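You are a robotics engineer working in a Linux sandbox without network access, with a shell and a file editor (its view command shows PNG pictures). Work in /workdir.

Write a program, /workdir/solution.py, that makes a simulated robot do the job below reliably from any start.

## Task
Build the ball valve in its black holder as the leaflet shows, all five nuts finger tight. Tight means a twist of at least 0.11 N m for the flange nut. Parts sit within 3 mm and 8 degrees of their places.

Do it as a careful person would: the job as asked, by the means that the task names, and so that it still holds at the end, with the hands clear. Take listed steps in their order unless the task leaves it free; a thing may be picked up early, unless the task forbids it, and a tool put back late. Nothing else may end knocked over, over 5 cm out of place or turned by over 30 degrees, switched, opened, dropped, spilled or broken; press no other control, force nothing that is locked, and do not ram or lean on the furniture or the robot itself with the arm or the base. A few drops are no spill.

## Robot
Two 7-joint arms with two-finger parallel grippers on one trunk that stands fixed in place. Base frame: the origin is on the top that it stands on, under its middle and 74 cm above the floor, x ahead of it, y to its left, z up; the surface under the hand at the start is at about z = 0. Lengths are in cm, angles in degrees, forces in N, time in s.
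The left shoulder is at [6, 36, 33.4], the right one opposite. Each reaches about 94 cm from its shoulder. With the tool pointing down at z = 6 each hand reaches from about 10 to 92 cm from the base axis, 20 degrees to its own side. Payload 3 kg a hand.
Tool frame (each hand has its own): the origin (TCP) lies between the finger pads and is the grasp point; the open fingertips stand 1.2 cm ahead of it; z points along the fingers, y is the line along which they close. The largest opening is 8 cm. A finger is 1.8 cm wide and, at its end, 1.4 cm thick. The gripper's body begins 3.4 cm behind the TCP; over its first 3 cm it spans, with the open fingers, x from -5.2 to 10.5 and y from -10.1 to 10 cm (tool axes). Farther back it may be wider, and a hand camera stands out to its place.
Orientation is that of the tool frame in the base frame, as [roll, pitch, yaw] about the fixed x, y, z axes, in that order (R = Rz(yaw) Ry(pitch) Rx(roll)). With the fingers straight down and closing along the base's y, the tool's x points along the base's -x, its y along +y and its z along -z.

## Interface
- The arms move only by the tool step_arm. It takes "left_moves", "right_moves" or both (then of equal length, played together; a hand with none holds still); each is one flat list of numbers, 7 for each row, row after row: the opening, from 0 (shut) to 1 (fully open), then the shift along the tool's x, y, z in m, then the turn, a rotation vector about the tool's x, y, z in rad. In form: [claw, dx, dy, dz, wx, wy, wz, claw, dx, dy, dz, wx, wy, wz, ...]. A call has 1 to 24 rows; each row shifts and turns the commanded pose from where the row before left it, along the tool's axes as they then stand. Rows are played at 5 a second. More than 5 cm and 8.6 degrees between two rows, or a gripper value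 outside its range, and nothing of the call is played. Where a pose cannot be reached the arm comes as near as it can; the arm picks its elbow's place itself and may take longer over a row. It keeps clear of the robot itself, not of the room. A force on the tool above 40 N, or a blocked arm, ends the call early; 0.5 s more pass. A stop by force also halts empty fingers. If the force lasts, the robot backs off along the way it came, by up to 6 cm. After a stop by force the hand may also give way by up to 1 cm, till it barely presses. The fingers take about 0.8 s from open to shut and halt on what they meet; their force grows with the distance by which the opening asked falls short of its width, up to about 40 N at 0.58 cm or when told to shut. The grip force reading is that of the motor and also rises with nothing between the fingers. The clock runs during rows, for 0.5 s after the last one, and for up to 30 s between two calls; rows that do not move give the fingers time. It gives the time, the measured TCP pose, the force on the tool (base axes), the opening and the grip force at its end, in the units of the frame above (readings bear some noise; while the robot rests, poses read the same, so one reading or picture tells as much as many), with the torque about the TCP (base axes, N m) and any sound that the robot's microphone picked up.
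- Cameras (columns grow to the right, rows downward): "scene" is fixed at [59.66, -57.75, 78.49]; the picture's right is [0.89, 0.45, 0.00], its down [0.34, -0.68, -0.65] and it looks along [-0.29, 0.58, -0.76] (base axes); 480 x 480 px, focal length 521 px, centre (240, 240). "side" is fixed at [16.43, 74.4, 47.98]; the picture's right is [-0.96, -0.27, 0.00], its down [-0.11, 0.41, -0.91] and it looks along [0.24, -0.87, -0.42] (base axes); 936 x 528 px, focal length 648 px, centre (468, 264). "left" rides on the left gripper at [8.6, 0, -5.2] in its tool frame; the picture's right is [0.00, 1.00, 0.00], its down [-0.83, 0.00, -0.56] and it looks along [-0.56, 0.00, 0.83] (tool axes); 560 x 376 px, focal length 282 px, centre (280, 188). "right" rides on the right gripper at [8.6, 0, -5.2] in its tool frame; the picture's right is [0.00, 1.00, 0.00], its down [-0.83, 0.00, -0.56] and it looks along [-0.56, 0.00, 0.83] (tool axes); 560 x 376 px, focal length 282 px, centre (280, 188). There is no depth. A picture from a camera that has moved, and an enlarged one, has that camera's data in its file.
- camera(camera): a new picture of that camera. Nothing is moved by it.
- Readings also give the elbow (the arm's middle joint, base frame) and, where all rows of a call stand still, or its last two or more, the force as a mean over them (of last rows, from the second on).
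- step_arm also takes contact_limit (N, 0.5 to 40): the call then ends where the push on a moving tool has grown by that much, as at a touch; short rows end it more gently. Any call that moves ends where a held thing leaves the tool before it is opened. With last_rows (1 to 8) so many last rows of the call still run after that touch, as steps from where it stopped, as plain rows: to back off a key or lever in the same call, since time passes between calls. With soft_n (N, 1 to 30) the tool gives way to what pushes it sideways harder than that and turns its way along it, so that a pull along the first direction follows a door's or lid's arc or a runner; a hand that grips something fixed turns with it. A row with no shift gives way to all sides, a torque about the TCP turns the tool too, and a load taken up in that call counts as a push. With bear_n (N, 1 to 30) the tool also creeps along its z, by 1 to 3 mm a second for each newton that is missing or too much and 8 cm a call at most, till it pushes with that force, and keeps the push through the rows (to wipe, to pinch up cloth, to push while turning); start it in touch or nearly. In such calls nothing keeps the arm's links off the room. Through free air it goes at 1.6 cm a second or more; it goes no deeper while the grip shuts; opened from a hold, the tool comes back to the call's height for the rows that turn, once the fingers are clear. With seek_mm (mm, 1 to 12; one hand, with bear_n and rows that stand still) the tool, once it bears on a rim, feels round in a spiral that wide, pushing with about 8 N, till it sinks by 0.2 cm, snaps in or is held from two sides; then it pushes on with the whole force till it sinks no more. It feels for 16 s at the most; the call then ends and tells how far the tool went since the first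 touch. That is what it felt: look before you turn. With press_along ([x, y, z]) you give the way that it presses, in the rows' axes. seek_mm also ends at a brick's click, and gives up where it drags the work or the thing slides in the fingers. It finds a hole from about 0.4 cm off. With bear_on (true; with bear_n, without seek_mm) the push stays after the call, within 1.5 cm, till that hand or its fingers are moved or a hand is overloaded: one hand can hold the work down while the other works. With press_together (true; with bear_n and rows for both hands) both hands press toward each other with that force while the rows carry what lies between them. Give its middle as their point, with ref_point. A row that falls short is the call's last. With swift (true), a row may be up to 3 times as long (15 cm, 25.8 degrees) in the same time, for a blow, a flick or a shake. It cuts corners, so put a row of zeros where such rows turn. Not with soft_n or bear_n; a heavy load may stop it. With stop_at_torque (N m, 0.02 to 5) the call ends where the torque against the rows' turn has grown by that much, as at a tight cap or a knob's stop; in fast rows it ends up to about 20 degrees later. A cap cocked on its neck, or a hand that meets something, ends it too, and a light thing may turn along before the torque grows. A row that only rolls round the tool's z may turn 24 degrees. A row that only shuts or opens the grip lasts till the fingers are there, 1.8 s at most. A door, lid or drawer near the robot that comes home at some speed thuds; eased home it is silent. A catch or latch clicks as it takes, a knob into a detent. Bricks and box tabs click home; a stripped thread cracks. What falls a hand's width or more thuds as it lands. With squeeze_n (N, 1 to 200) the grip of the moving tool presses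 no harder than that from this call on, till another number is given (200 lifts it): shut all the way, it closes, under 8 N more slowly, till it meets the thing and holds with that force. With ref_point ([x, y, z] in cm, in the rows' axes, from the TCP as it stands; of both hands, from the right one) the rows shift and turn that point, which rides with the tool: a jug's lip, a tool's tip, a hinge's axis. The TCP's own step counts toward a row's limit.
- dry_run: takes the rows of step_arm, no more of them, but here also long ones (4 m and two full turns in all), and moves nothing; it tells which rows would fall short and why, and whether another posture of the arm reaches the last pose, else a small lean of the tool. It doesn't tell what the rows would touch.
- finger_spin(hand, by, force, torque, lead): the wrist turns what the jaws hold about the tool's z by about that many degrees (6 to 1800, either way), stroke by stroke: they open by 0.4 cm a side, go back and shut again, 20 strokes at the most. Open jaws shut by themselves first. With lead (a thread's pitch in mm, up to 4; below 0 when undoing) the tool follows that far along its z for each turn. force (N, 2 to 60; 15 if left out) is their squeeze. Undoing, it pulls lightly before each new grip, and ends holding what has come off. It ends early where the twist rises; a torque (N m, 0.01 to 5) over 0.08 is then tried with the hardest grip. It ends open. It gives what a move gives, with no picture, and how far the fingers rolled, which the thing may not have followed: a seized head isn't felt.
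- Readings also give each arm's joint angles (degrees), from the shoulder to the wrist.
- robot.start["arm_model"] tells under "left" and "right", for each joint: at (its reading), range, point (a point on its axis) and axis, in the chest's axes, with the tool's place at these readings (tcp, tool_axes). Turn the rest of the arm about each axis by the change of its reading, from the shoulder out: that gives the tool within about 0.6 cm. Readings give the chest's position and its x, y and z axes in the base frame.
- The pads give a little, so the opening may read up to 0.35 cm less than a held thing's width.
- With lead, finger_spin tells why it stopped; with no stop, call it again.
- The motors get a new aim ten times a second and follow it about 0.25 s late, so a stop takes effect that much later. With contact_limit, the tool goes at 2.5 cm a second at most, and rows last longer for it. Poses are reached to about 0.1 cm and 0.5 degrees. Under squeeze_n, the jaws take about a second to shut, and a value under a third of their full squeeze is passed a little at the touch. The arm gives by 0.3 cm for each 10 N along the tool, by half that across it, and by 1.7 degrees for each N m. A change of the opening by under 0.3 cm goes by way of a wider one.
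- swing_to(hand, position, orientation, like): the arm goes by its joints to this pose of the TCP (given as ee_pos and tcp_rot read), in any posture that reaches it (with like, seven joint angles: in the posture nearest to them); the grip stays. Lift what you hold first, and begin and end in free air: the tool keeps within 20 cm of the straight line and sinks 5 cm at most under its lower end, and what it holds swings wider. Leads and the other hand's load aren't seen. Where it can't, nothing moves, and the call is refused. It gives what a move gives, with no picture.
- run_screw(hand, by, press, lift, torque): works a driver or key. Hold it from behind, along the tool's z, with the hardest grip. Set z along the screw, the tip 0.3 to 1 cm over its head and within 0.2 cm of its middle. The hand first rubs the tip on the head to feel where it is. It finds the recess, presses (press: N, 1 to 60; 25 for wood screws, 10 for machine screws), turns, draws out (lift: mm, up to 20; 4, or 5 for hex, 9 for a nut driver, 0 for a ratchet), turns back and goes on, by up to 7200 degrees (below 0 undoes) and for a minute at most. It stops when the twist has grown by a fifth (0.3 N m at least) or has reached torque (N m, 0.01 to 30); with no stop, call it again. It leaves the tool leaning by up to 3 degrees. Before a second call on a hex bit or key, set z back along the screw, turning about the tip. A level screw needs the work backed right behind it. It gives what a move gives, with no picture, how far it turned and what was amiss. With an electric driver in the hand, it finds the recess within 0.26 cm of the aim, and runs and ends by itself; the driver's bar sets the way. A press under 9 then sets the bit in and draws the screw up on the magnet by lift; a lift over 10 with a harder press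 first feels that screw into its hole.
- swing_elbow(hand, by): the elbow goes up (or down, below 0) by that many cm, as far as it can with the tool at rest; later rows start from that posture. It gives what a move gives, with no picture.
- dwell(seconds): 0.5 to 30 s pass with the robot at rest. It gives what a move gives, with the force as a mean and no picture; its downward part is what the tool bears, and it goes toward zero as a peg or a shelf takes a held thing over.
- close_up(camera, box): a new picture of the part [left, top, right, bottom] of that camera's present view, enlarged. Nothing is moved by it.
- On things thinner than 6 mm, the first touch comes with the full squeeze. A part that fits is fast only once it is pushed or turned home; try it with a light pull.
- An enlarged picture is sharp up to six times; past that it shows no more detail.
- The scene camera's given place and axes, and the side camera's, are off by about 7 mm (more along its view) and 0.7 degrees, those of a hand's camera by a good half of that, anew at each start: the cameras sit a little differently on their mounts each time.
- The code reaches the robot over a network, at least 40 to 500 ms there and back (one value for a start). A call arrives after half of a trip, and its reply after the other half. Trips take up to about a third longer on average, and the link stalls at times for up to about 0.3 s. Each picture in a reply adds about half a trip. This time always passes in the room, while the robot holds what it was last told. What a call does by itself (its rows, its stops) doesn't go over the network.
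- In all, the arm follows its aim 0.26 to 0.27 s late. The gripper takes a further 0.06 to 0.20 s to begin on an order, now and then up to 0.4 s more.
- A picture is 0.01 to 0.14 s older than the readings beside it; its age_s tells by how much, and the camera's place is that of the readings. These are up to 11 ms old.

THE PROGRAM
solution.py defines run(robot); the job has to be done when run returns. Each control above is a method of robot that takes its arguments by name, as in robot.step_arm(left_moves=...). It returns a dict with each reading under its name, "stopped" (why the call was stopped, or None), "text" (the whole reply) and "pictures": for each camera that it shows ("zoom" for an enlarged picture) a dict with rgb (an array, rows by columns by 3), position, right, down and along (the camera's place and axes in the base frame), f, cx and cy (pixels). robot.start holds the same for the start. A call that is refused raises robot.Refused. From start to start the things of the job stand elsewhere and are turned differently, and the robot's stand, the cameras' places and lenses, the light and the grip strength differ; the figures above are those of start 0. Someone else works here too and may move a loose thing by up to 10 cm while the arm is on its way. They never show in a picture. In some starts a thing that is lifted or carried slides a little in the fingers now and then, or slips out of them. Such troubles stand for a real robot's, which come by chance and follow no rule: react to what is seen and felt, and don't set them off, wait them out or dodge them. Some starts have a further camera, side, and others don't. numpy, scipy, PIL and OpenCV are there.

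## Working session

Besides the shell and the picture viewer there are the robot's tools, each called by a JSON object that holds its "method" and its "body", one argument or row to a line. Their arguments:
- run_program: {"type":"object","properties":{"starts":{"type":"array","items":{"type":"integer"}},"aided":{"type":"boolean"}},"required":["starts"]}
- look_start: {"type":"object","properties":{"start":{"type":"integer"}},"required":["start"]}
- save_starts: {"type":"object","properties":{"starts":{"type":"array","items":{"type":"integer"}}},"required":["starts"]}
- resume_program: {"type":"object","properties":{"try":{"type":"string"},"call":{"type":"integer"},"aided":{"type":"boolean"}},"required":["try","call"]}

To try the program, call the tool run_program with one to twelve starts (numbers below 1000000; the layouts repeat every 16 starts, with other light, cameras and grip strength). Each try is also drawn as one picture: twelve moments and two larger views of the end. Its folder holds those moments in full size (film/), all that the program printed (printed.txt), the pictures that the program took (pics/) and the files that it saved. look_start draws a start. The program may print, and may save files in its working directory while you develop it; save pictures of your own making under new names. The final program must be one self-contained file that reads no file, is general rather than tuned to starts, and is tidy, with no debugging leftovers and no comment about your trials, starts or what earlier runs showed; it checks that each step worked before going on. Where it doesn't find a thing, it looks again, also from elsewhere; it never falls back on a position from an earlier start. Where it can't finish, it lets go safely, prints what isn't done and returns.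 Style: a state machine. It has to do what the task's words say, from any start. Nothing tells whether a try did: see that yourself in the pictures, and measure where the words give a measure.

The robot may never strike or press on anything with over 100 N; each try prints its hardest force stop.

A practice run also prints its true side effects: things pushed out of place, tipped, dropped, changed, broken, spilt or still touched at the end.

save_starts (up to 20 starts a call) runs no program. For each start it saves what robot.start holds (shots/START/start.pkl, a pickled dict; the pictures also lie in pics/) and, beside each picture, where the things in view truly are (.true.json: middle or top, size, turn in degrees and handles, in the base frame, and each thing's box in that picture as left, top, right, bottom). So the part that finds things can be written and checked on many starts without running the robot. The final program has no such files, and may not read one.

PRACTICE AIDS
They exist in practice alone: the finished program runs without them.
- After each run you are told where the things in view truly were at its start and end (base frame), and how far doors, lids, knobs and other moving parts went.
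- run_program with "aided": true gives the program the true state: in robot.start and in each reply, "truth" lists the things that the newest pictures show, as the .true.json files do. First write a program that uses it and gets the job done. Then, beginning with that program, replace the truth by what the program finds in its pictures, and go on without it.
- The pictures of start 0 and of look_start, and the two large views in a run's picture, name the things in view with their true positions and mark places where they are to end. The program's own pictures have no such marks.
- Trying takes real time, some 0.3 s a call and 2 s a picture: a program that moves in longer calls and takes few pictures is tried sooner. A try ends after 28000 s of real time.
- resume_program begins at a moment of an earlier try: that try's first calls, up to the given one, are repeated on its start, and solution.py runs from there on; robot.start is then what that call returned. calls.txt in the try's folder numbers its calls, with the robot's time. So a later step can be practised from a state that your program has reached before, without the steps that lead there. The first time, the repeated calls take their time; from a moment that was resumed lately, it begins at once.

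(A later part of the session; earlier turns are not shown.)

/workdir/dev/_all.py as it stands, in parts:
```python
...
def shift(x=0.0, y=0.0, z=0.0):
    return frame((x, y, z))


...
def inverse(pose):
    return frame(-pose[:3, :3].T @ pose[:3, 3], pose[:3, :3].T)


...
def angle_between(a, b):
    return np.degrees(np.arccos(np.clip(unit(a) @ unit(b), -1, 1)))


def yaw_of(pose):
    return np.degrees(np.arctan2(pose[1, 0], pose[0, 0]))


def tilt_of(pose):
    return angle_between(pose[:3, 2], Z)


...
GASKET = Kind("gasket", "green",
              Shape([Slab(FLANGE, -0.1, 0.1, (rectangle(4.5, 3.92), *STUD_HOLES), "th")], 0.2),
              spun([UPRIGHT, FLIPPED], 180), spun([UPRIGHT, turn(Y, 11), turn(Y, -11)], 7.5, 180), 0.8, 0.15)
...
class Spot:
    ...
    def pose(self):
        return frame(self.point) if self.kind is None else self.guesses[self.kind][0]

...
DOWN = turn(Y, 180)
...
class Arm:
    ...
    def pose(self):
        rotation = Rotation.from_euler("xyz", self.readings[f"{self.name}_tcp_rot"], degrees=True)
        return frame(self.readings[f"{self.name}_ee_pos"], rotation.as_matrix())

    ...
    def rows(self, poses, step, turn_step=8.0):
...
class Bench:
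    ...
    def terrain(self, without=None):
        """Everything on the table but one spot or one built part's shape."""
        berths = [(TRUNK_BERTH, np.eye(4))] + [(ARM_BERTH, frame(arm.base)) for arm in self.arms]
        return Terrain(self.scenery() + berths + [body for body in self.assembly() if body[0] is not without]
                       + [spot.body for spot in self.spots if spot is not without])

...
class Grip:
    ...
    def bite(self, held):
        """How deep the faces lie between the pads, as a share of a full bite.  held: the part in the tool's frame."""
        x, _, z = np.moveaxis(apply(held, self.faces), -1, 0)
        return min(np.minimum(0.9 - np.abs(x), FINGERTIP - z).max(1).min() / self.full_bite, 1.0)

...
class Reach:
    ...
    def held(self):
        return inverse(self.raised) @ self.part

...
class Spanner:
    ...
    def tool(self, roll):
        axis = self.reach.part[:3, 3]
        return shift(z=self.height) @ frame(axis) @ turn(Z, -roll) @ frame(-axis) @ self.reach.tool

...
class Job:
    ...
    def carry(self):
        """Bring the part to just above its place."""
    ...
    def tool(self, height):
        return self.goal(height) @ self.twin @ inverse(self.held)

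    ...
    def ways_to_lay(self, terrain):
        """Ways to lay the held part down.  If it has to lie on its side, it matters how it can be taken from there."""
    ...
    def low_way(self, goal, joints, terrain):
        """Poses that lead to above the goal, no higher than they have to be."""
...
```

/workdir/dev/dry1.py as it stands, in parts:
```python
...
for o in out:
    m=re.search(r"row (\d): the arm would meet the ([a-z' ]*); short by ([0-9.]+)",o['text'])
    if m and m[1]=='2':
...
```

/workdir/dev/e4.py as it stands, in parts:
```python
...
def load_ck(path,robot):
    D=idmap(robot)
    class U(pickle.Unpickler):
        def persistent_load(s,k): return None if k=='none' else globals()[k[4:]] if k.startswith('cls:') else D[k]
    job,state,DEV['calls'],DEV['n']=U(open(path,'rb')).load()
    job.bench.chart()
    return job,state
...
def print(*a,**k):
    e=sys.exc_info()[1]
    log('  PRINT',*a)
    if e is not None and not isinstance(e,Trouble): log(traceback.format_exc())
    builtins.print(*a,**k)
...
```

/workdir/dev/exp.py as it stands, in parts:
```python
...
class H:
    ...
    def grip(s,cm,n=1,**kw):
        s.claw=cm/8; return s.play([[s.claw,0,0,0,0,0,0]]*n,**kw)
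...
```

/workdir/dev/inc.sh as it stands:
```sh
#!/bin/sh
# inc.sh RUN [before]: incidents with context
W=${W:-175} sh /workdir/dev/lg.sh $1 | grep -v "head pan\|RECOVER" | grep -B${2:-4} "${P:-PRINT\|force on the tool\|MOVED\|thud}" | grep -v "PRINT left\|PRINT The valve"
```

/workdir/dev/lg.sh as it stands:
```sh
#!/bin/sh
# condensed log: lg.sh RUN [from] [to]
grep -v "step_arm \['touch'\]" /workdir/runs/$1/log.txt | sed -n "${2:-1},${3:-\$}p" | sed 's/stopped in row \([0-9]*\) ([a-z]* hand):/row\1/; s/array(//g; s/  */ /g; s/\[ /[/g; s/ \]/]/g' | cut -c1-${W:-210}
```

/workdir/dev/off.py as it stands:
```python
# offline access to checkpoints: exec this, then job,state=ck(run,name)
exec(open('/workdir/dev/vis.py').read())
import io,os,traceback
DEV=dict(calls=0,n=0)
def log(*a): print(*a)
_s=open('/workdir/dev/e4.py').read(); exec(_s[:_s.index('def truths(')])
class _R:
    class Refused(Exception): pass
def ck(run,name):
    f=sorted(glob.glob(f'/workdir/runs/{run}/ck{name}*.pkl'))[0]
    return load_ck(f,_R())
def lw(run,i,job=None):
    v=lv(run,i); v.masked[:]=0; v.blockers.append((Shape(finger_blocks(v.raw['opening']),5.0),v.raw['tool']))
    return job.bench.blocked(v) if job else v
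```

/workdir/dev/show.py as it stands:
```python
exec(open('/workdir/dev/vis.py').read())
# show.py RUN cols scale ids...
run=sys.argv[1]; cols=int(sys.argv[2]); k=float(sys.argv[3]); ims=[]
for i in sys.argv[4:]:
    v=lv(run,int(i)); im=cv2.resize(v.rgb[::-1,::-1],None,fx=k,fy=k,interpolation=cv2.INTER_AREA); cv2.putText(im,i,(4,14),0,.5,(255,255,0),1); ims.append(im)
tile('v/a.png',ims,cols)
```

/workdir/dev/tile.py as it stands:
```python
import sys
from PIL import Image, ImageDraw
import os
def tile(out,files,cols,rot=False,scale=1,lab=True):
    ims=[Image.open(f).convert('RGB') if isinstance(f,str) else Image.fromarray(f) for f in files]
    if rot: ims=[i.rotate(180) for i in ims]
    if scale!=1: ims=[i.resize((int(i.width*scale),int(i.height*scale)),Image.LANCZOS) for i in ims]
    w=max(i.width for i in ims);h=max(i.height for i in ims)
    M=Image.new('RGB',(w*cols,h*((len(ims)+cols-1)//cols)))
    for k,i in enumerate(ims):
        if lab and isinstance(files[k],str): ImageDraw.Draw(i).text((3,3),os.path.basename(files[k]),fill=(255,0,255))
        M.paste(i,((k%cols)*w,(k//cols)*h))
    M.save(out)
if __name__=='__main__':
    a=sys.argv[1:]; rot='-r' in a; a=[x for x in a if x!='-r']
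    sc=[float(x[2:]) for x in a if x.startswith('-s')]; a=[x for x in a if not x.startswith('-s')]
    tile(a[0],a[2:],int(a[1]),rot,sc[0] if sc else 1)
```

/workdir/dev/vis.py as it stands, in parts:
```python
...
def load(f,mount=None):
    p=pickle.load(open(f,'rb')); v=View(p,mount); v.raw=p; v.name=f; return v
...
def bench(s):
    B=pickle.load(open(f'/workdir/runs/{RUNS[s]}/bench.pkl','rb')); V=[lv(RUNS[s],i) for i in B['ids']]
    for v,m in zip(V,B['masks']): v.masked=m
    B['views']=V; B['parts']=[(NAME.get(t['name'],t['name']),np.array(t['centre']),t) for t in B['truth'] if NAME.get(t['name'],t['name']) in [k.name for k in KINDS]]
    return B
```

```bash
cd /workdir; export OMP_NUM_THREADS=1; cat > /tmp/a.py <<'E'
exec(open('/workdir/dev/off.py').read())
j,_=ck('025_start49','0376')
print('holder',j.bench.holder[:3,3],yaw_of(j.bench.holder),'arm',j.arm.name,j.arm.pose[:3,3])
t=j.bench.terrain()
O=j.ways_to_lay(t)
for o in O: print(o.part[:3,3].round(1),round(tilt_of(o.part)),round(o.cost,2),'lean',round(angle_between(o.tool[:3,2],-Z)),yaw_of(o.tool@DOWN).round())
w=j.low_way(shift(z=2)@O[0].tool,O[0].joints,t)
print(np.array([p[:3,3] for p in w]).round(1))
print(len(j.arm.rows(w,4.0)))
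import pickle
for i in (103,104): 
    d=pickle.load(open(f'runs/025_start49/v{i}.pkl','rb')); print(d['point'],d['tool'][:3,3])
E
python3 /tmp/a.py; tail -25 runs/025_start49/printed.txt | cut -c1-200
```

```text
holder [35.995 10.978  0.   ] -90.0652884770123 arm right [48.73 -3.13  6.23]
[ 53.4 -36.5   0.7] 101 5.29 lean 1 0.0
[ 53.5 -19.    0.7] 101 5.73 lean 1 75.0
[ 53.4 -36.5   0.7] 101 5.78 lean 1 60.0
[ 53.4 -36.5   0.7] 101 5.89 lean 1 -60.0
[ 53.5 -19.    0.7] 101 5.3 lean 1 15.0
[ 53.5 -19.    0.7] 101 5.96 lean 1 -45.0
[[ 48.8  -3.1   8.1]
 [ 49.8  -5.2  13.8]
 [ 50.7  -7.3  15.7]
 [ 51.5  -9.5  15.7]
 [ 52.3 -11.7  15.7]
 [ 52.9 -14.   15.7]
 [ 53.5 -16.2  15.7]
 [ 53.9 -18.5  15.7]
 [ 54.2 -20.8  15.7]
 [ 54.5 -23.   15.7]
 [ 54.6 -25.3  15.7]
 [ 54.6 -27.6  15.7]
 [ 54.5 -29.9  15.7]
 [ 54.3 -32.1  15.7]
 [ 54.  -34.3  15.7]
 [ 53.7 -36.5  15.7]]
31
[ 52.65 -15.07   0.  ] [ 49.88 -14.78  37.05]
[ 37.65 -10.07   0.  ] [ 34.85 -10.47  37.03]
nut: it slipped out
nut: it cannot be reached
nut: it cannot be reached
nut: it cannot be reached
nut: no nut is to be seen
nut: the grip missed
nut: it cannot be reached
nut: it cannot be reached
nut: it cannot be reached
nut: it cannot be reached
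nut: it cannot be reached
left: 1 sim 2999 cpu 525
```

View /workdir/runs/025_start49/film.png

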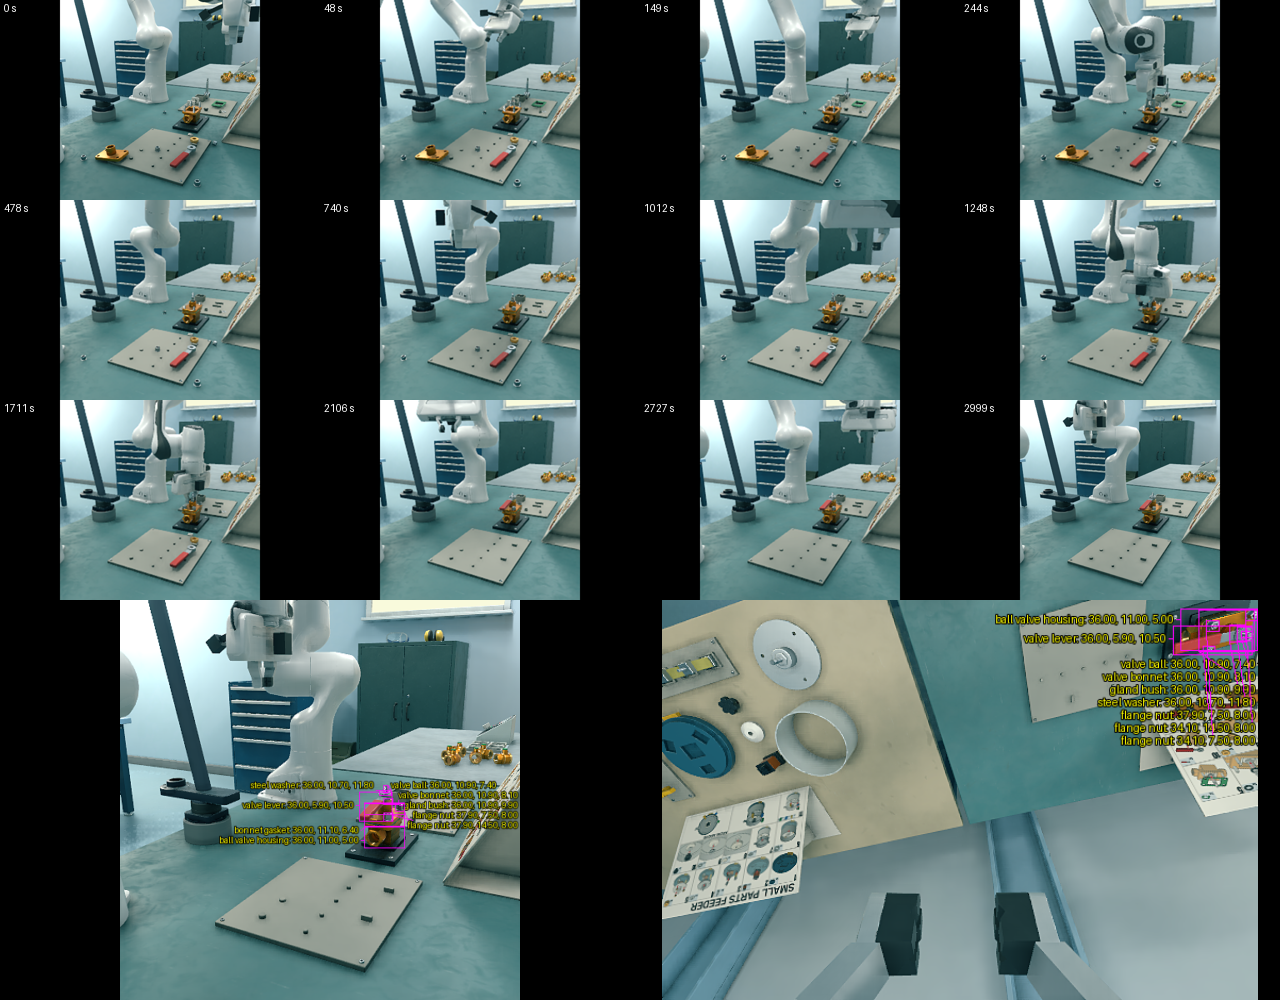

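```bash
cd /workdir; for r in 53 58; do echo == $r; W=200 sh dev/inc.sh 025_start$r 3 | head -60; done
```

```text
== 53
[140 295s] approach 6 #0 right cost 1.1 lean 0 yaw 0 lift 0.00 w 0.62
[145 300s] shut -> 0.61 G 40 [0.3, -1.1, -0.1]
[145 300s] gripped 0.61 refit [-0. -0. -0.01] err [0.01 0.01 0.] F [0.3, -1.1, -0.1]
[148 302s] held v56 MOVED [-0. 0.02 0.29] rot [0. -0. -0.] [-0.02 0.02 2.38] open 0.61 | [-0. 0. 2.]
--
[756 1430s] PICK gland bush cpu 189 real 2010 rss 330
[759 1445s] REFUSED swing_to left [21.6 -19.7 33.] it found no way there; nothing moved
[764 1460s] approach 6 #0 left cost 1.2 lean 0 yaw 165 lift 0.00 w 2.73
[765 1460s] PRINT gland bush: it has moved
--
[878 1647s] approach 0 None
[878 1647s] approach 0 None
[878 1647s] approach 0 None
[878 1647s] PRINT steel washer: it cannot be reached
--
[884 1655s] approach 0 None
[884 1655s] approach 0 None
[884 1655s] approach 0 None
[884 1655s] PRINT steel washer: it cannot be reached
--
[888 1660s] approach 0 None
[888 1660s] approach 0 None
[891 1666s] approach 3 #0 left cost 3.8 lean 8 yaw -60 lift 0.28 w 2.15
[897 1671s] ! step_arm ['row1 the force on the tool passed its limit at 40 N (the readings are from after the stop); the commanded pose is now the measured one']
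--
[1082 1985s] approach 0 None
[1082 1985s] approach 0 None
[1082 1985s] approach 0 None
[1082 1985s] PRINT nut: it cannot be reached
--
[1276 2363s] TICK_OFF nut cpu 338 real 3454 rss 383
[1276 2363s] FINISH cpu 338 real 3454 rss 383
[1286 2379s] lever v370 yaw 2.6 [7.42 0.29 11.17] yaw 2.6 tilt 0.4 | ball [0.1 0. 7.4] y-2 t1; lever [5.1 0.2 11.] y1 t1
== 58
[144 241s] held v44 same [0.01 -0. 2.07] open 0.59 | [0. 0. 2.1]
[144 241s] INSERT seat cpu 72 real 371 rss 294
[147 249s] in h 1.47 off [-0.01 0.01] F [0.6, -1.1, 0.2] T [-0.04, 0.02, 0.03]
[148 250s] ! step_arm ['row1 the force on the tool passed its limit at 40 N (the readings are from after the stop); the commanded pose is now the measured one']
--
[962 1793s] examine steel washer False [258, 259] [62.41 -6.53 1.2] yaw 90.0 tilt 0.0 {'steel ': 0.45} | 
[966 1798s] examine steel washer False [260, 261] [62.51 20.03 1.2] yaw 90.0 tilt 0.0 {'steel ': 0.57} | 
[970 1803s] examine steel washer False [262, 263] [25.45 1.68 1.2] yaw 90.0 tilt 0.0 {'steel ': 0.23} | 
[970 1803s] PRINT steel washer: no steel washer is to be seen
--
[1125 2095s] TICK_OFF nut cpu 213 real 3023 rss 355
[1125 2095s] FINISH cpu 213 real 3023 rss 355
[1135 2112s] lever v308 yaw 1.2 [7.49 0.1 10.96] yaw 1.2 tilt 1.6 | ball [0.1 0. 7.4] y176 t1; lever [5.1 0.1 11.] y1 t1
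```

```bash
cd /workdir; cat src/f_kinematics.py; for d in runs/02[235]_start*; do n=$(grep -c "left the tool" $d/log.txt); m=$(grep -c "MOVED" $d/log.txt); t=$(grep -c "thud" $d/log.txt); echo -n "$(basename $d):$n/$m/$t  "; done; echo; grep -h -B3 "left the tool" runs/02[235]_start*/log.txt | grep -h "CARRY\|PUT_DOWN\|PICK\|left the\|INSERT\|gripped" | cut -c1-110
```

```text
# ---------------------------------------------------------------- kinematics


class Chain:
    """One arm's joints; all methods work on many postures at once."""

    EASY = np.radians([0, 0, 0, 110, 0, 70, -45])
    PULL = np.array([0.2, 0.3, 1.0, 0.2, 0.5, 0.3, 0.1])

    def __init__(self, model, chest):
        self.zero = np.radians(model["at"])
        self.low, self.high = np.radians(model["range"]).T
        self.points = apply(chest, model["point"])
        self.axes = unit(model["axis"]) @ chest[:3, :3].T
        axes = Rotation.from_matrix(np.transpose(model["tool_axes"])).as_matrix()
        self.tool = chest @ frame(model["tcp"], axes)
        self.cross = np.array([np.cross(np.eye(3), axis) for axis in self.axes])

    def forward(self, joints):
        """The tool poses, and each joint's point and axis."""
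        delta = (joints - self.zero)[..., None, None]
        turns = np.eye(3) + np.sin(delta) * self.cross + (1 - np.cos(delta)) * (self.cross @ self.cross)
        moves = np.zeros(turns.shape[:2] + (4, 4))
        moves[..., :3, :3] = turns
        moves[..., :3, 3] = self.points - np.einsum("njab,jb->nja", turns, self.points)
        moves[..., 3, 3] = 1
        for k in range(1, 7):
            moves[:, k] = moves[:, k - 1] @ moves[:, k]
        points = np.einsum("njab,jb->nja", moves[..., :3, :3], self.points) + moves[..., :3, 3]
        return moves[:, 6] @ self.tool, points, np.einsum("njab,jb->nja", moves[..., :3, :3], self.axes)

    def solve(self, goals, seeds, rounds=40, ease=0.0):
        """Postures near the seeds that reach the goals, and which of them do."""
        joints = np.array(seeds, float)
        for k in range(rounds + 1):
            tools, points, axes = self.forward(joints)
            twist = Rotation.from_matrix(goals[:, :3, :3] @ tools[:, :3, :3].transpose(0, 2, 1)).as_rotvec()
            error = np.c_[(goals[:, :3, 3] - tools[:, :3, 3]) / 30, twist]
            if k == rounds:
                return joints, np.abs(error).max(1) < 0.004
            jacobian = np.concatenate([np.cross(axes, tools[:, None, :3, 3] - points) / 30, axes], axis=2)
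            mapping = jacobian @ np.linalg.inv(jacobian.transpose(0, 2, 1) @ jacobian + 0.002 * np.eye(6))
            crowding = np.maximum(self.low + 0.3 - joints, 0) - np.maximum(joints - self.high + 0.3, 0)
            wish = (ease * self.PULL * (self.EASY - joints) + 0.5 * crowding) * (k < rounds - 4)
            step = wish + np.einsum("nja,na->nj", mapping, error - np.einsum("nja,nj->na", jacobian, wish))
            step /= np.maximum(np.abs(step).max(1, keepdims=True) / 0.5, 1)
            joints = np.clip(joints + step, self.low, self.high)

    def margin(self, joints, first=0):
        """Degrees left to the nearest limit of the joints from the first on."""
        return np.degrees(np.minimum(joints - self.low, self.high - joints)[..., first:].min(-1))

    def seeds(self, goals, elbow=0.0):
        """Elbow-up first guesses that face the goals."""
        seeds = np.tile(self.EASY, (len(goals), 1))
        sight = goals[:, :3, 3] - 21 * goals[:, :3, 2] - self.points[0]
        seeds[:, 0] = (np.arctan2(sight[:, 1], sight[:, 0]) - np.radians(elbow)) * self.axes[0, 2]
        seeds[:, 2] = np.radians(elbow) * self.axes[0, 2]
        tools, _, axes = self.forward(seeds)
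        rolled = np.einsum("na,na->n", np.cross(tools[:, :3, 1], goals[:, :3, 1]), axes[:, 6])
        seeds[:, 6] += np.arctan2(rolled, np.einsum("na,na->n", tools[:, :3, 1], goals[:, :3, 1]))
        return np.clip(seeds, self.low, self.high)


022_start1:0/0/0  022_start18:0/0/0  022_start21:0/0/0  022_start22:1/1/0  022_start26:1/0/0  022_start27:0/1/0  022_start29:0/0/0  022_start31:1/1/1  023_start32:1/1/0  023_start35:0/2/0  023_start36:1/0/0  023_start39:0/0/0  023_start40:0/2/0  023_start41:0/0/0  023_start44:1/0/0  023_start46:0/1/0  025_start49:1/3/2  025_start51:0/0/0  025_start53:0/1/0  025_start54:1/0/1  025_start55:1/0/0  025_start58:0/0/0  025_start59:0/0/0  025_start63:1/0/1  
[328 588s]   gripped 5.45 refit [ 0.01 -0.    0.01] err [-0.07  0.13 -0.05] F [-2.1, -1.1, 3.4]
[329 589s]    ! step_arm ['head pan, tilt: [6.2, 61.6]', 'stopped in row 4 (right hand): the held thing left t
[240 462s]   gripped 5.45 refit [ 0.   -0.    0.02] err [-0.06  0.02 -0.06] F [0.0, -0.1, -0.1]
[243 465s] CARRY gasket cpu 60 real 455 rss 287
[245 471s]    ! step_arm ['stopped in row 20 (right hand): the held thing left the tool; the commanded pose is
[122 234s] PUT_DOWN seat cpu 53 real 301 rss 309
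[125 238s]    ! swing_to ['heard: thud, thud', 'stopped (left hand): the held thing left the tool; the command
[762 1645s] PICK lever cpu 119 real 1804 rss 285
[770 1660s]   gripped 1.96 refit [0.01 0.   0.04] err [ 0.03 -0.04 -0.  ] F [-0.4, -0.1, 0.4]
[772 1662s]    ! step_arm ['stopped in row 1 (left hand): the held thing left the tool; the commanded pose is 
[224 352s] PICK gasket cpu 64 real 404 rss 286
[232 364s]   gripped 5.54 refit [-0.  0. -0.] err [-0.11 -0.13 -0.07] F [0.2, 0.0, 0.4]
[233 366s]    ! step_arm ['stopped in row 4 (left hand): the held thing left the tool; the commanded pose is n
[232 415s]   gripped 5.56 refit [-0.   -0.01 -0.01] err [-0.06  0.01  0.01] F [-0.2, 0.6, 0.5]
[235 418s] CARRY gasket cpu 80 real 462 rss 286
[237 421s]    ! step_arm ['stopped in row 8 (right hand): the held thing left the tool; the commanded pose is 
[373 685s]   gripped 1.59 refit [-0.01  0.01  0.01] err [-0.09 -0.04 -0.  ] F [0.1, -0.4, 0.4]
[376 688s] PUT_DOWN nut cpu 108 real 889 rss 288
[378 704s]    ! step_arm ['heard: thud', 'stopped in row 12 (right hand): the held thing left the tool; the co
[306 589s] PUT_DOWN gasket cpu 110 real 664 rss 288
[308 596s]    ! step_arm ['heard: thud', 'stopped in row 20 (right hand): the held thing left the tool; the co
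[244 392s]   gripped 5.51 refit [-0.03  0.01  0.01] err [ 0.05 -0.01 -0.11] F [-1.1, 0.4, 3.5]
[245 393s]    ! step_arm ['stopped in row 4 (left hand): the held thing left the tool; the commanded pose is n
[223 445s]    ! step_arm ['left hand out of reach, approached as far as the arm can: row 1 (row 1: the arm wou
```

```bash
cd /workdir; W=200 sh dev/lg.sh 025_start54 | grep -v "head pan" | awk -F'[][ ]' '$2>=236 && $2<=312' | head -70
```

```text
[236 461s] approach 2 #0 right cost 3.7 lean 0 yaw 91 lift 0.36 w 5.60
[242 468s] ! step_arm ['row1 the force on the tool passed its limit at 40 N (the readings are from after the stop); the commanded pose is now the measured one']
[242 468s] shut -> 6.64 G 0 [-0.1, 0.9, 0.7]
[243 469s] PRINT gasket: the grip missed
[243 469s] RECOVER gasket cpu 92 real 530 rss 288
[243 469s] FIND gasket cpu 92 real 530 rss 288
[250 482s] examine gasket True [72, 73, 74] [-24.62 3.92 1.43] yaw 179.5 tilt 10.5 {'gasket': 0.97} | gasket [-24.6 3.9 1.5] y-1 t11
[250 482s] PICK gasket cpu 96 real 541 rss 288
[253 496s] approach 2 #0 right cost 4.3 lean 0 yaw -91 lift 0.32 w 5.60
[259 504s] shut -> 5.43 G 32 [0.7, 0.5, 3.7]
[259 504s] gripped 5.43 refit [-0.01 0. 0.01] err [0.09 -0.05 -0.11] F [0.7, 0.5, 3.7]
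[262 506s] held v76 same [2.91 -0. 0.62] open 5.43 | [3. -0.1 0.5]
[262 506s] CARRY gasket cpu 98 real 557 rss 288
[269 521s] held v77 same [2.91 -0. 0.62] open 5.43 | [3. -0. 0.6]
[269 521s] INSERT gasket cpu 98 real 574 rss 288
[272 527s] NOT IN h 2.36 off [0.08 0.01] F [-0.5, -0.3, 0.2] T [0.02, 0.02, -0.02]
[274 528s] held v78 same [2.91 -0. 0.62] open 5.43 | [3. -0.1 0.5]
[277 534s] NOT IN h 2.26 off [0.06 0.07] F [0.2, 0.2, 0.0] T [0.0, 0.01, 0.0]
[279 535s] held v79 same [2.91 -0. 0.62] open 5.43 | [2.9 -0.1 0.5]
[282 543s] in h 1.05 off [0.03 0.08] F [-0.6, 0.4, 1.5] T [-0.03, 0.0, 0.0]
[283 544s] CHECK gasket cpu 99 real 603 rss 288
[287 547s] stem [80, 81] top [0.07 -0.01 13.15] yaw -1.0 | ball [0. -0. 7.4] y0 t0
[287 547s] placed [80, 81] [-0.2 0. 8.1] yaw -0.5 tilt 6.8 h 1.70 merit 0.55 | gasket [-0.1 -0. 7.7] y179 t16
[290 553s] stem [80, 81, 82] top [0.07 -0.01 13.16] yaw -0.8 | ball [0. -0. 7.4] y0 t0
[290 553s] placed [80, 81, 82] [-0.08 -0.02 7.67] yaw -0.3 tilt 16.0 h 1.27 merit 1.02 | gasket [-0.1 -0. 7.7] y179 t16
[292 562s] stem [80, 81, 82, 83] top [0.04 -0.01 13.13] yaw 0.2 | ball [0. -0. 7.4] y0 t0
[292 562s] placed [80, 81, 82, 83] [-0.09 -0.02 7.66] yaw -0.3 tilt 16.0 h 1.26 merit 0.97 | gasket [-0.1 -0. 7.7] y179 t16
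[294 566s] stem [80, 81, 82, 83, 84] top [0.05 -0. 13.13] yaw -0.0 | ball [0. -0. 7.4] y0 t0
[294 566s] placed [80, 81, 82, 83, 84] [-0.09 -0.01 7.67] yaw -0.4 tilt 16.0 h 1.27 merit 0.96 | gasket [-0.1 -0. 7.7] y179 t16
[294 566s] PICK gasket cpu 106 real 629 rss 288
[297 579s] approach 5 #0 right cost 1.7 lean 16 yaw 90 lift 0.08 w 5.60
[303 586s] shut -> 5.58 G 32 [-1.1, -0.7, 0.0]
[303 586s] gripped 5.58 refit [-0. 0.01 0.01] err [-0.08 0.04 0.08] F [-1.1, -0.7, 0.0]
[306 589s] PRINT gasket: it has shifted in the fingers
[306 589s] RECOVER gasket cpu 110 real 664 rss 288
[306 589s] PUT_DOWN gasket cpu 110 real 664 rss 288
[308 596s] ! step_arm ['heard: thud', 'row20 the held thing left the tool; the commanded pose is now the measured one']
```

```bash
cd /workdir; for d in runs/02[235]_start*; do b=$(basename $d); n=${b##*start}; echo -n "$b L$((n%16)): "; awk '/FIND gasket/{f=1} /TICK_OFF gasket/{f=0} f' $d/log.txt | grep -o "examine gasket True.*tilt [0-9.]*\|approach [0-9]* #.*\|gripped [0-9.]*\|NOT IN h [0-9.]*\|  in h [0-9.]* off [^]]*]\|PRINT.*\|h [-0-9.]* merit\|MOVED" | sed 's/examine gasket True.*tilt/T/; s/approach [0-9]* #[0-9] [a-z]* cost [0-9.]* //; s/yaw [-0-9]* //; s/ w 5.60//; s/ merit//; s/PRINT gasket: //; s/NOT IN h /N/' | tr '\n' ';' | tr -s ' ' | cut -c1-330; echo; done
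```

```text
022_start1 L1: T 0.1;lean 0 lift 0.00;gripped 5.54; in h 0.49 off [ 0.01 -0.15];h 0.03;

022_start18 L2: T 7.2;lean 5 lift 0.19;gripped 5.56; in h 0.25 off [-0.03 -0.02];h 0.03;

022_start21 L5: T 0.5;lean 0 lift 0.00;gripped 5.56;N2.19;N2.24;N2.30;N2.35; in h 0.50 off [-0.08 -0. ];h 0.01;

022_start22 L6: T 10.8;lean 2 lift 0.42;gripped 5.45;it slipped out;T 9.6;lean 20 lift 0.44;the fingers met something;T 9.5;lean 10 lift 0.45;the grip missed;T 9.8;lean 14 lift 0.56;gripped 5.49; in h 1.61 off [ 0.12 -0.02];h 1.38;h 1.30;h 1.30;h 1.29;lean 15 lift 0.00;gripped 5.56; in h 0.51 off [0.01 0.02];h 0.03;

022_start26 L10: T 10.9;lean 2 lift 0.43;the grip missed;T 10.8;lean 2 lift 0.48;gripped 5.45;it slipped out;T 12.6;lean 13 lift 0.32;gripped 5.56; in h 0.06 off [-0.08 0.05];h 0.03;

022_start27 L11: T 10.9;lean 2 lift 0.41;the grip missed;T 10.7;lean 2 lift 0.44;gripped 5.48; in h 1.09 off [-0.12 0.01];h -0.02;

022_start29 L13: T 8.4;lean 8 lift 0.00;gripped 5.53; in h 0.54 off [-0.04 0.07];h 0.02;

022_start31 L15: 
023_start32 L0: T 10.5;lean 0 lift 0.34;gripped 5.44;N2.31; in h 1.16 off [0.03 0.04];h 0.00;

023_start35 L3: T 10.1;lean 9 lift 0.21;gripped 5.52;MOVED; in h 0.10 off [-0.03 0.02];h 0.02;

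023_start36 L4: T 0.1;lean 0 lift 0.00;gripped 5.54;it slipped out;T 0.4;lean 0 lift 0.00;gripped 5.55; in h 0.57 off [-0. -0.04];h 0.02;

023_start39 L7: T 10.4;lean 2 lift 0.39;gripped 5.45; in h 0.88 off [0.09 0.02];h -0.00;

023_start40 L8: T 0.2;lean 0 lift 0.00;gripped 5.55; in h 0.80 off [0.09 0.07];h 0.01;

023_start41 L9: T 11.2;lean 18 lift 0.33;gripped 5.42;N2.38;N2.45; in h 1.33 off [0.02 0.14];h 0.02;

023_start44 L12: T 0.2;lean 0 lift 0.00;gripped 5.56;it slipped out;T 10.3;lean 9 lift 0.00;gripped 5.55; in h 0.51 off [-0.04 -0.07];h 0.04;

023_start46 L14: T 10.3;lean 10 lift 0.24;gripped 5.50; in h 0.64 off [ 0.06 -0.02];h -0.00;

025_start49 L1: T 0.2;lean 0 lift 0.00;gripped 5.50; in h 0.52 off [0.02 0.04];h 0.03;

025_start51 L3: T 10.6;lean 10 lift 0.21;gripped 5.50; in h 0.27 off [-0. -0.01];h 0.00;

025_start53 L5: T 0.1;lean 0 lift 0.00;gripped 5.56; in h 0.50 off [0.05 0.1 ];h 0.00;

025_start54 L6: T 10.7;lean 0 lift 0.36;the grip missed;T 10.5;lean 0 lift 0.32;gripped 5.43;N2.36;N2.26; in h 1.05 off [0.03 0.08];h 1.70;h 1.27;h 1.26;h 1.27;lean 16 lift 0.08;gripped 5.58;it has shifted in the fingers;it slipped out;no gasket is to be seen;no gasket is to be seen;no gasket is to be seen;PRINT left: 11 sim 1224 cpu 342;

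025_start55 L7: T 10.3;lean 2 lift 0.36;gripped 5.51;it slipped out;T 11.0;lean 0 lift 0.37;gripped 5.48;N2.31;N2.33;N2.39;N2.39;N2.37;N2.33;N2.34;N2.33;N2.37;N2.39;N2.35;N2.32;N2.16;N2.32;it does not go in;there is no place to lay it;there is no place to lay it;there is no place to lay it;there is no place to lay it;there is no place to lay it

025_start58 L10: T 10.8;lean 0 lift 0.34;gripped 5.45; in h 1.44 off [-0.06 0.07];h 1.41;h 1.42;h 1.44;h 1.43;lean 12 lift 0.00;gripped 5.51; in h 0.52 off [ 0.03 -0.04];h 0.02;

025_start59 L11: T 10.9;lean 0 lift 0.36;gripped 5.40; in h 1.03 off [0. 0.01];h 0.00;

025_start63 L15: 
```

```bash
cd /workdir; export OMP_NUM_THREADS=1; cat > /tmp/a.py <<'E'
exec(open('/workdir/dev/off.py').read())
for run,n in (('025_start54','0262'),('025_start55','0261'),('025_start58','02')):
    fs=sorted(glob.glob(f'/workdir/runs/{run}/ck*carry.pkl'))
    for f in fs:
        j,_=load_ck(f,_R())
        if j.kind is GASKET:
            L=inverse(j.bench.holder)@j.spot.pose
            print(run,f[-16:],'pos',L[:3,3].round(2),'normal',L[:3,2].round(3),'xaxis',L[:3,0].round(2))
            print('  held',j.held[:3,3].round(2),'n',j.held[:3,2].round(3),'x',j.held[:3,0].round(3),'centre',j.grip.centre, 'bite',j.grip.bite(j.held))
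E
python3 /tmp/a.py; python3 dev/show.py 025_start54 3 1 73 75 76 77 81 86
```

```text
025_start54 ck0262_carry.pkl pos [-24.62   3.92   1.43] normal [-0.001 -0.181  0.983] xaxis [-1.    0.01  0.  ]
  held [ 2.91 -0.    0.62] n [ 0.001 -0.182 -0.983] x [-1.     0.    -0.001] centre [3. 0. 0.] bite 0.5007999612440216
025_start55 ck0274_carry.pkl pos [-29.45   7.43   1.4 ] normal [0.009 0.19  0.982] xaxis [-1.    0.06 -0.  ]
  held [ 3.07 -0.    0.66] n [ 0.002  0.182 -0.983] x [-1.     0.    -0.002] centre [3. 0. 0.] bite 0.3807728717464741
025_start58 ck0239_carry.pkl pos [-30.25   3.67   1.43] normal [-0.068 -0.175  0.982] xaxis [-0.93  0.37  0.  ]
  held [ 3.05 -0.    0.62] n [ 0.002  0.182 -0.983] x [-1.     0.    -0.002] centre [3. 0. 0.] bite 0.507282509286073
025_start58 ck0269_carry.pkl pos [ 0.03 -0.05  7.83] normal [-0.202 -0.01   0.979] xaxis [0.98 0.   0.2 ]
  held [ 2.99 -0.    0.79] n [ 0.  0. -1.] x [-1.  0. -0.] centre [3. 0. 0.] bite 1.0
```

View /workdir/v/a.png

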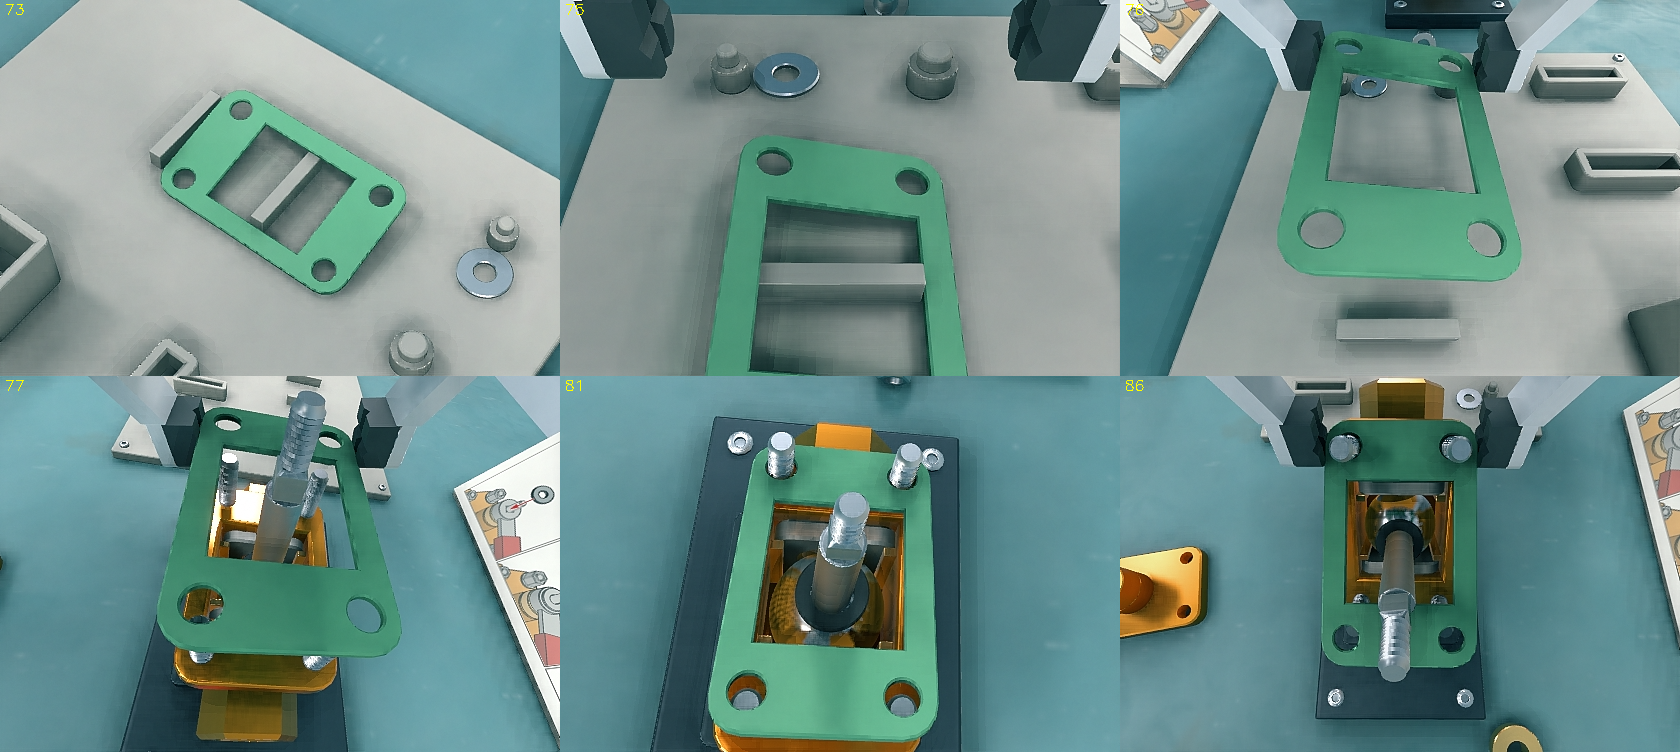

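```bash
cd /workdir; grep -H "would meet\|REFUSED\|out of reach\|would fall short" runs/02[235]_start*/log.txt | sed 's/runs\///; s/\/log.txt//; s/row [0-9, ]* (row/(row/; s/head pan[^]]*]//' | awk '{k=$1; sub(/:.*/,"",k); c[k]++; if (c[k]<=3) print}' | sed 's/hand would fall short//; s/it found no way there; nothing moved//; s/the arm would//; s/  */ /g' | cut -c1-190; export OMP_NUM_THREADS=1; cat > /tmp/a.py <<'E'
exec(open('/workdir/dev/off.py').read())
j,_=ck('025_start54','0306')
print({k:v for k,v in j.arm.readings.items() if 'force' in k})
c=j.arm.chain
print(np.degrees(c.low),np.degrees(c.high)); print(c.points.round(1)); print(c.axes.round(2))
E
python3 /tmp/a.py; sed -n '/^def slid/,/^def [a-z_]*(/p' src/e_finding.py
```

```text
022_start1:[293 536s] ! dry_run ["left : (row 1: meet the robot's body; short by 14.1 cm and 0.0 degrees; another posture of the arm reaches the last pose)"]
022_start22:[6 8s] REFUSED swing_to right [17.4 16.1 33. ] 
022_start22:[8 12s] REFUSED swing_to right [17.4 16.1 33. ] 
022_start22:[163 299s] REFUSED swing_to left [-10.5 45.5 69.7] 
022_start26:[9 13s] REFUSED swing_to left [ 18. -14.9 33. ] 
022_start26:[11 19s] REFUSED swing_to left [ 18. -14.9 33. ] 
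022_start26:[88 198s] REFUSED swing_to right [-8. 12.6 33. ] 
022_start27:[940 1885s] REFUSED swing_to right [ 19.2 -22.3 69.7] 
022_start31:[123 234s] ! dry_run ["left : (row 14: meet the robot's body; short by 3.5 cm and 6.0 degrees; another posture of the arm reaches the last pose)"]
022_start31:[189 353s] REFUSED swing_to right [22.8 2.4 37. ] 
022_start31:[191 359s] REFUSED swing_to right [22.8 2.4 37. ] 
023_start32:[247 461s] REFUSED swing_to left [ 24.1 -28.6 33. ] 
023_start32:[249 465s] REFUSED swing_to left [ 24.1 -28.6 33. ] 
023_start32:[249 465s] REFUSED swing_to left [ 6.4 -19.5 33. ] 
023_start35:[28 42s] REFUSED swing_to right [17.6 16. 33. ] 
023_start35:[30 46s] REFUSED swing_to right [17.6 16. 33. ] 
023_start35:[85 157s] REFUSED swing_to left [-9.4 47.2 69.7] 
023_start39:[7 8s] REFUSED swing_to right [17.1 16.3 33. ] 
023_start39:[9 13s] REFUSED swing_to right [17.1 16.3 33. ] 
023_start39:[87 167s] REFUSED swing_to right [13.6 22.4 33. ] 
023_start40:[82 174s] REFUSED swing_to right [-0.1 16.6 33. ] 
023_start40:[156 292s] REFUSED swing_to right [-0.1 16.6 33. ] 
023_start40:[253 455s] REFUSED swing_to left [ 22.5 -25.7 33. ] 
023_start41:[214 358s] REFUSED swing_to right [22.5 39. 33. ] 
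023_start41:[293 482s] REFUSED swing_to left [ 26.2 -37.4 33. ] 
023_start41:[295 488s] REFUSED swing_to left [ 26.2 -37.4 33. ] 
023_start44:[741 1465s] ! step_arm ['left hand out of reach, approached as far as the arm can: (row 6: the arm is stretched; short by 1.0 cm and 0.0 degrees)']
023_start44:[742 1466s] ! step_arm ['left hand out of reach, approached as far as the arm can: (row 1: the arm is stretched; short by 1.9 cm and 0.0 degrees)']
023_start44:[751 1481s] ! step_arm ['left hand out of reach, approached as far as the arm can: (row 6: the arm is stretched; short by 3.9 cm and 0.0 degrees)']
025_start49:[395 751s] ! dry_run ["left : (row 1: meet the robot's body; short by 2.9 cm and 0.0 degrees; another posture of the arm reaches the last pose)"]
025_start49:[492 982s] ! dry_run ["left : (row 1: meet the robot's body; short by 3.3 cm and 0.0 degrees; another posture of the arm reaches the last pose)"]
025_start49:[656 1353s] ! dry_run ["left : (row 1: meet the robot's body; short by 7.1 cm and 0.0 degrees; no clear posture reaches the last pose from here; it does with the tool turned by [
025_start51:[29 53s] REFUSED swing_to right [17.7 16.6 33. ] 
025_start51:[31 58s] REFUSED swing_to right [17.7 16.6 33. ] 
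025_start51:[89 197s] REFUSED swing_to left [-9.4 47.2 69.7] 
025_start53:[759 1445s] REFUSED swing_to left [ 21.6 -19.7 33. ] 
025_start53:[783 1501s] REFUSED swing_to left [ 1.4 -16.7 33. ] 
025_start53:[932 1725s] REFUSED swing_to right [25.9 43.8 33. ] 
025_start54:[28 51s] REFUSED swing_to right [17.7 16.3 33. ] 
025_start54:[30 55s] REFUSED swing_to right [17.7 16.3 33. ] 
025_start54:[450 956s] REFUSED swing_to left [-11.3 7. 37. ] 
025_start55:[29 43s] REFUSED swing_to right [17.7 16.1 33. ] 
025_start55:[31 48s] REFUSED swing_to right [17.7 16.1 33. ] 
025_start55:[86 162s] REFUSED swing_to right [13.5 22.1 33. ] 
025_start58:[31 48s] REFUSED swing_to left [ 17.4 -14.6 33. ] 
025_start58:[33 54s] REFUSED swing_to left [ 17.4 -14.6 33. ] 
025_start58:[86 162s] REFUSED swing_to right [-8.6 12.5 33. ] 
025_start63:[88 194s] REFUSED swing_to left [-13.4 -13.7 33. ] 
025_start63:[181 365s] REFUSED swing_to left [-13.6 -13.7 33. ] 
025_start63:[190 380s] REFUSED swing_to left [ 2.1 -14.9 33. ] 
{'left_contact_force': [1.0, -0.5, 0.2], 'left_grasp_force': 0.1, 'right_contact_force': [-0.4, 0.6, -9.9], 'right_grasp_force': 32.2, 'left_mean force': [-0.19, -0.07, -0.08], 'right_mean force': [-0.03, 0.06, 0.1]}
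[-164.  -99. -164.    6. -164.  -33. -209.] [164.  99. 164. 174. 164. 179. 119.]
[[  6.  -36.   33.4]
 [  6.  -36.   33.4]
 [  2.2 -37.2  64.8]
 [  9.8 -34.1  65.8]
 [ 44.2 -20.3  53. ]
 [ 44.2 -20.3  53. ]
 [ 52.4 -17.   42.3]]
[[ 0.    0.    1.  ]
 [-0.29  0.96  0.  ]
 [-0.12 -0.04  0.99]
 [-0.38  0.93 -0.01]
 [ 0.79  0.32 -0.52]
 [-0.37  0.93  0.  ]
 [ 0.    0.   -1.  ]]
def slid(kind, pose, pinched, axis, view):
    """The pose of a part that is pinched at a point along an axis: this one, unless it has plainly sunk or tipped."""
    downward = unit(np.cross(axis, np.cross(axis, Z)))

    def worth(candidate):
        return support(kind.shape, candidate, [view], 0.06, downward) + support(kind.shape, candidate, [view], 0.06)

    def refined(start, freedom):
        tipping = np.r_[np.cross(axis, start[:3, 3] - pinched), axis]
        spread = np.array([np.r_[0.005 * X, 0, 0, 0], np.r_[0.005 * Y, 0, 0, 0], np.r_[0.02 * axis, 0, 0, 0],
                           np.r_[freedom * downward, 0, 0, 0], 0.3 * freedom * tipping]).T
        return fit(kind.shape, start, [view], spread, (0.15, 0.1, 0.06, 0.04))

    sunk = np.outer(np.arange(-0.1, 2.0, 0.08), downward)
    swings = [0] if kind is SEAT else range(-45, 46, 3)  # a seat is seen edge-on and looks the same however it tips
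    tipped = [frame(pinched) @ turn(axis, degrees) @ frame(-pinched) @ pose for degrees in swings]
    poses = [refined(pose, 0.01), refined(max((frame(offset) @ pose for offset in sunk), key=worth), 0.03),
             refined(search(kind.shape, tipped, [view], sunk, kind.grain)[0][1], 0.05)]
    best = np.argmax([worth(each) - handicap for each, handicap in zip(poses, (0, 0.2, 0.4))])
    changed = np.linalg.norm(apply(poses[best], kind.focus) - apply(pose, kind.focus)) > 0.25 \
        or angle_of(inverse(pose) @ poses[best]) > 6
    now, before = (support(kind.shape, each, [view], 0.06) / kind.clarity for each in (poses[best], poses[0]))
    return poses[best] if best and changed and now > np.clip(1.8 * before, 0.42, 0.7) else pose


def blobs(view, colour, least_area, height):
```

```bash
cd /workdir; ls shots/15 shots/15/pics; python3 dev/tile.py v/a.png 2 shots/15/pics/*scene.png shots/15/pics/*side.png 2>&1 | tail -1; ls shots/*/pics/*side.png | head -20
```

```text
shots/15:
pics
start.pkl

shots/15/pics:
000_left.json
000_left.png
000_left.true.json
000_right.json
000_right.png
000_right.true.json
000_scene.json
000_scene.png
000_scene.true.json
000_side.json
000_side.png
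000_side.true.json
shots/0/pics/000_side.png
shots/1/pics/000_side.png
shots/10/pics/000_side.png
shots/11/pics/000_side.png
shots/12/pics/000_side.png
shots/13/pics/000_side.png
shots/14/pics/000_side.png
shots/15/pics/000_side.png
shots/2/pics/000_side.png
shots/3/pics/000_side.png
shots/4/pics/000_side.png
shots/5/pics/000_side.png
shots/6/pics/000_side.png
shots/7/pics/000_side.png
shots/8/pics/000_side.png
shots/9/pics/000_side.png
```

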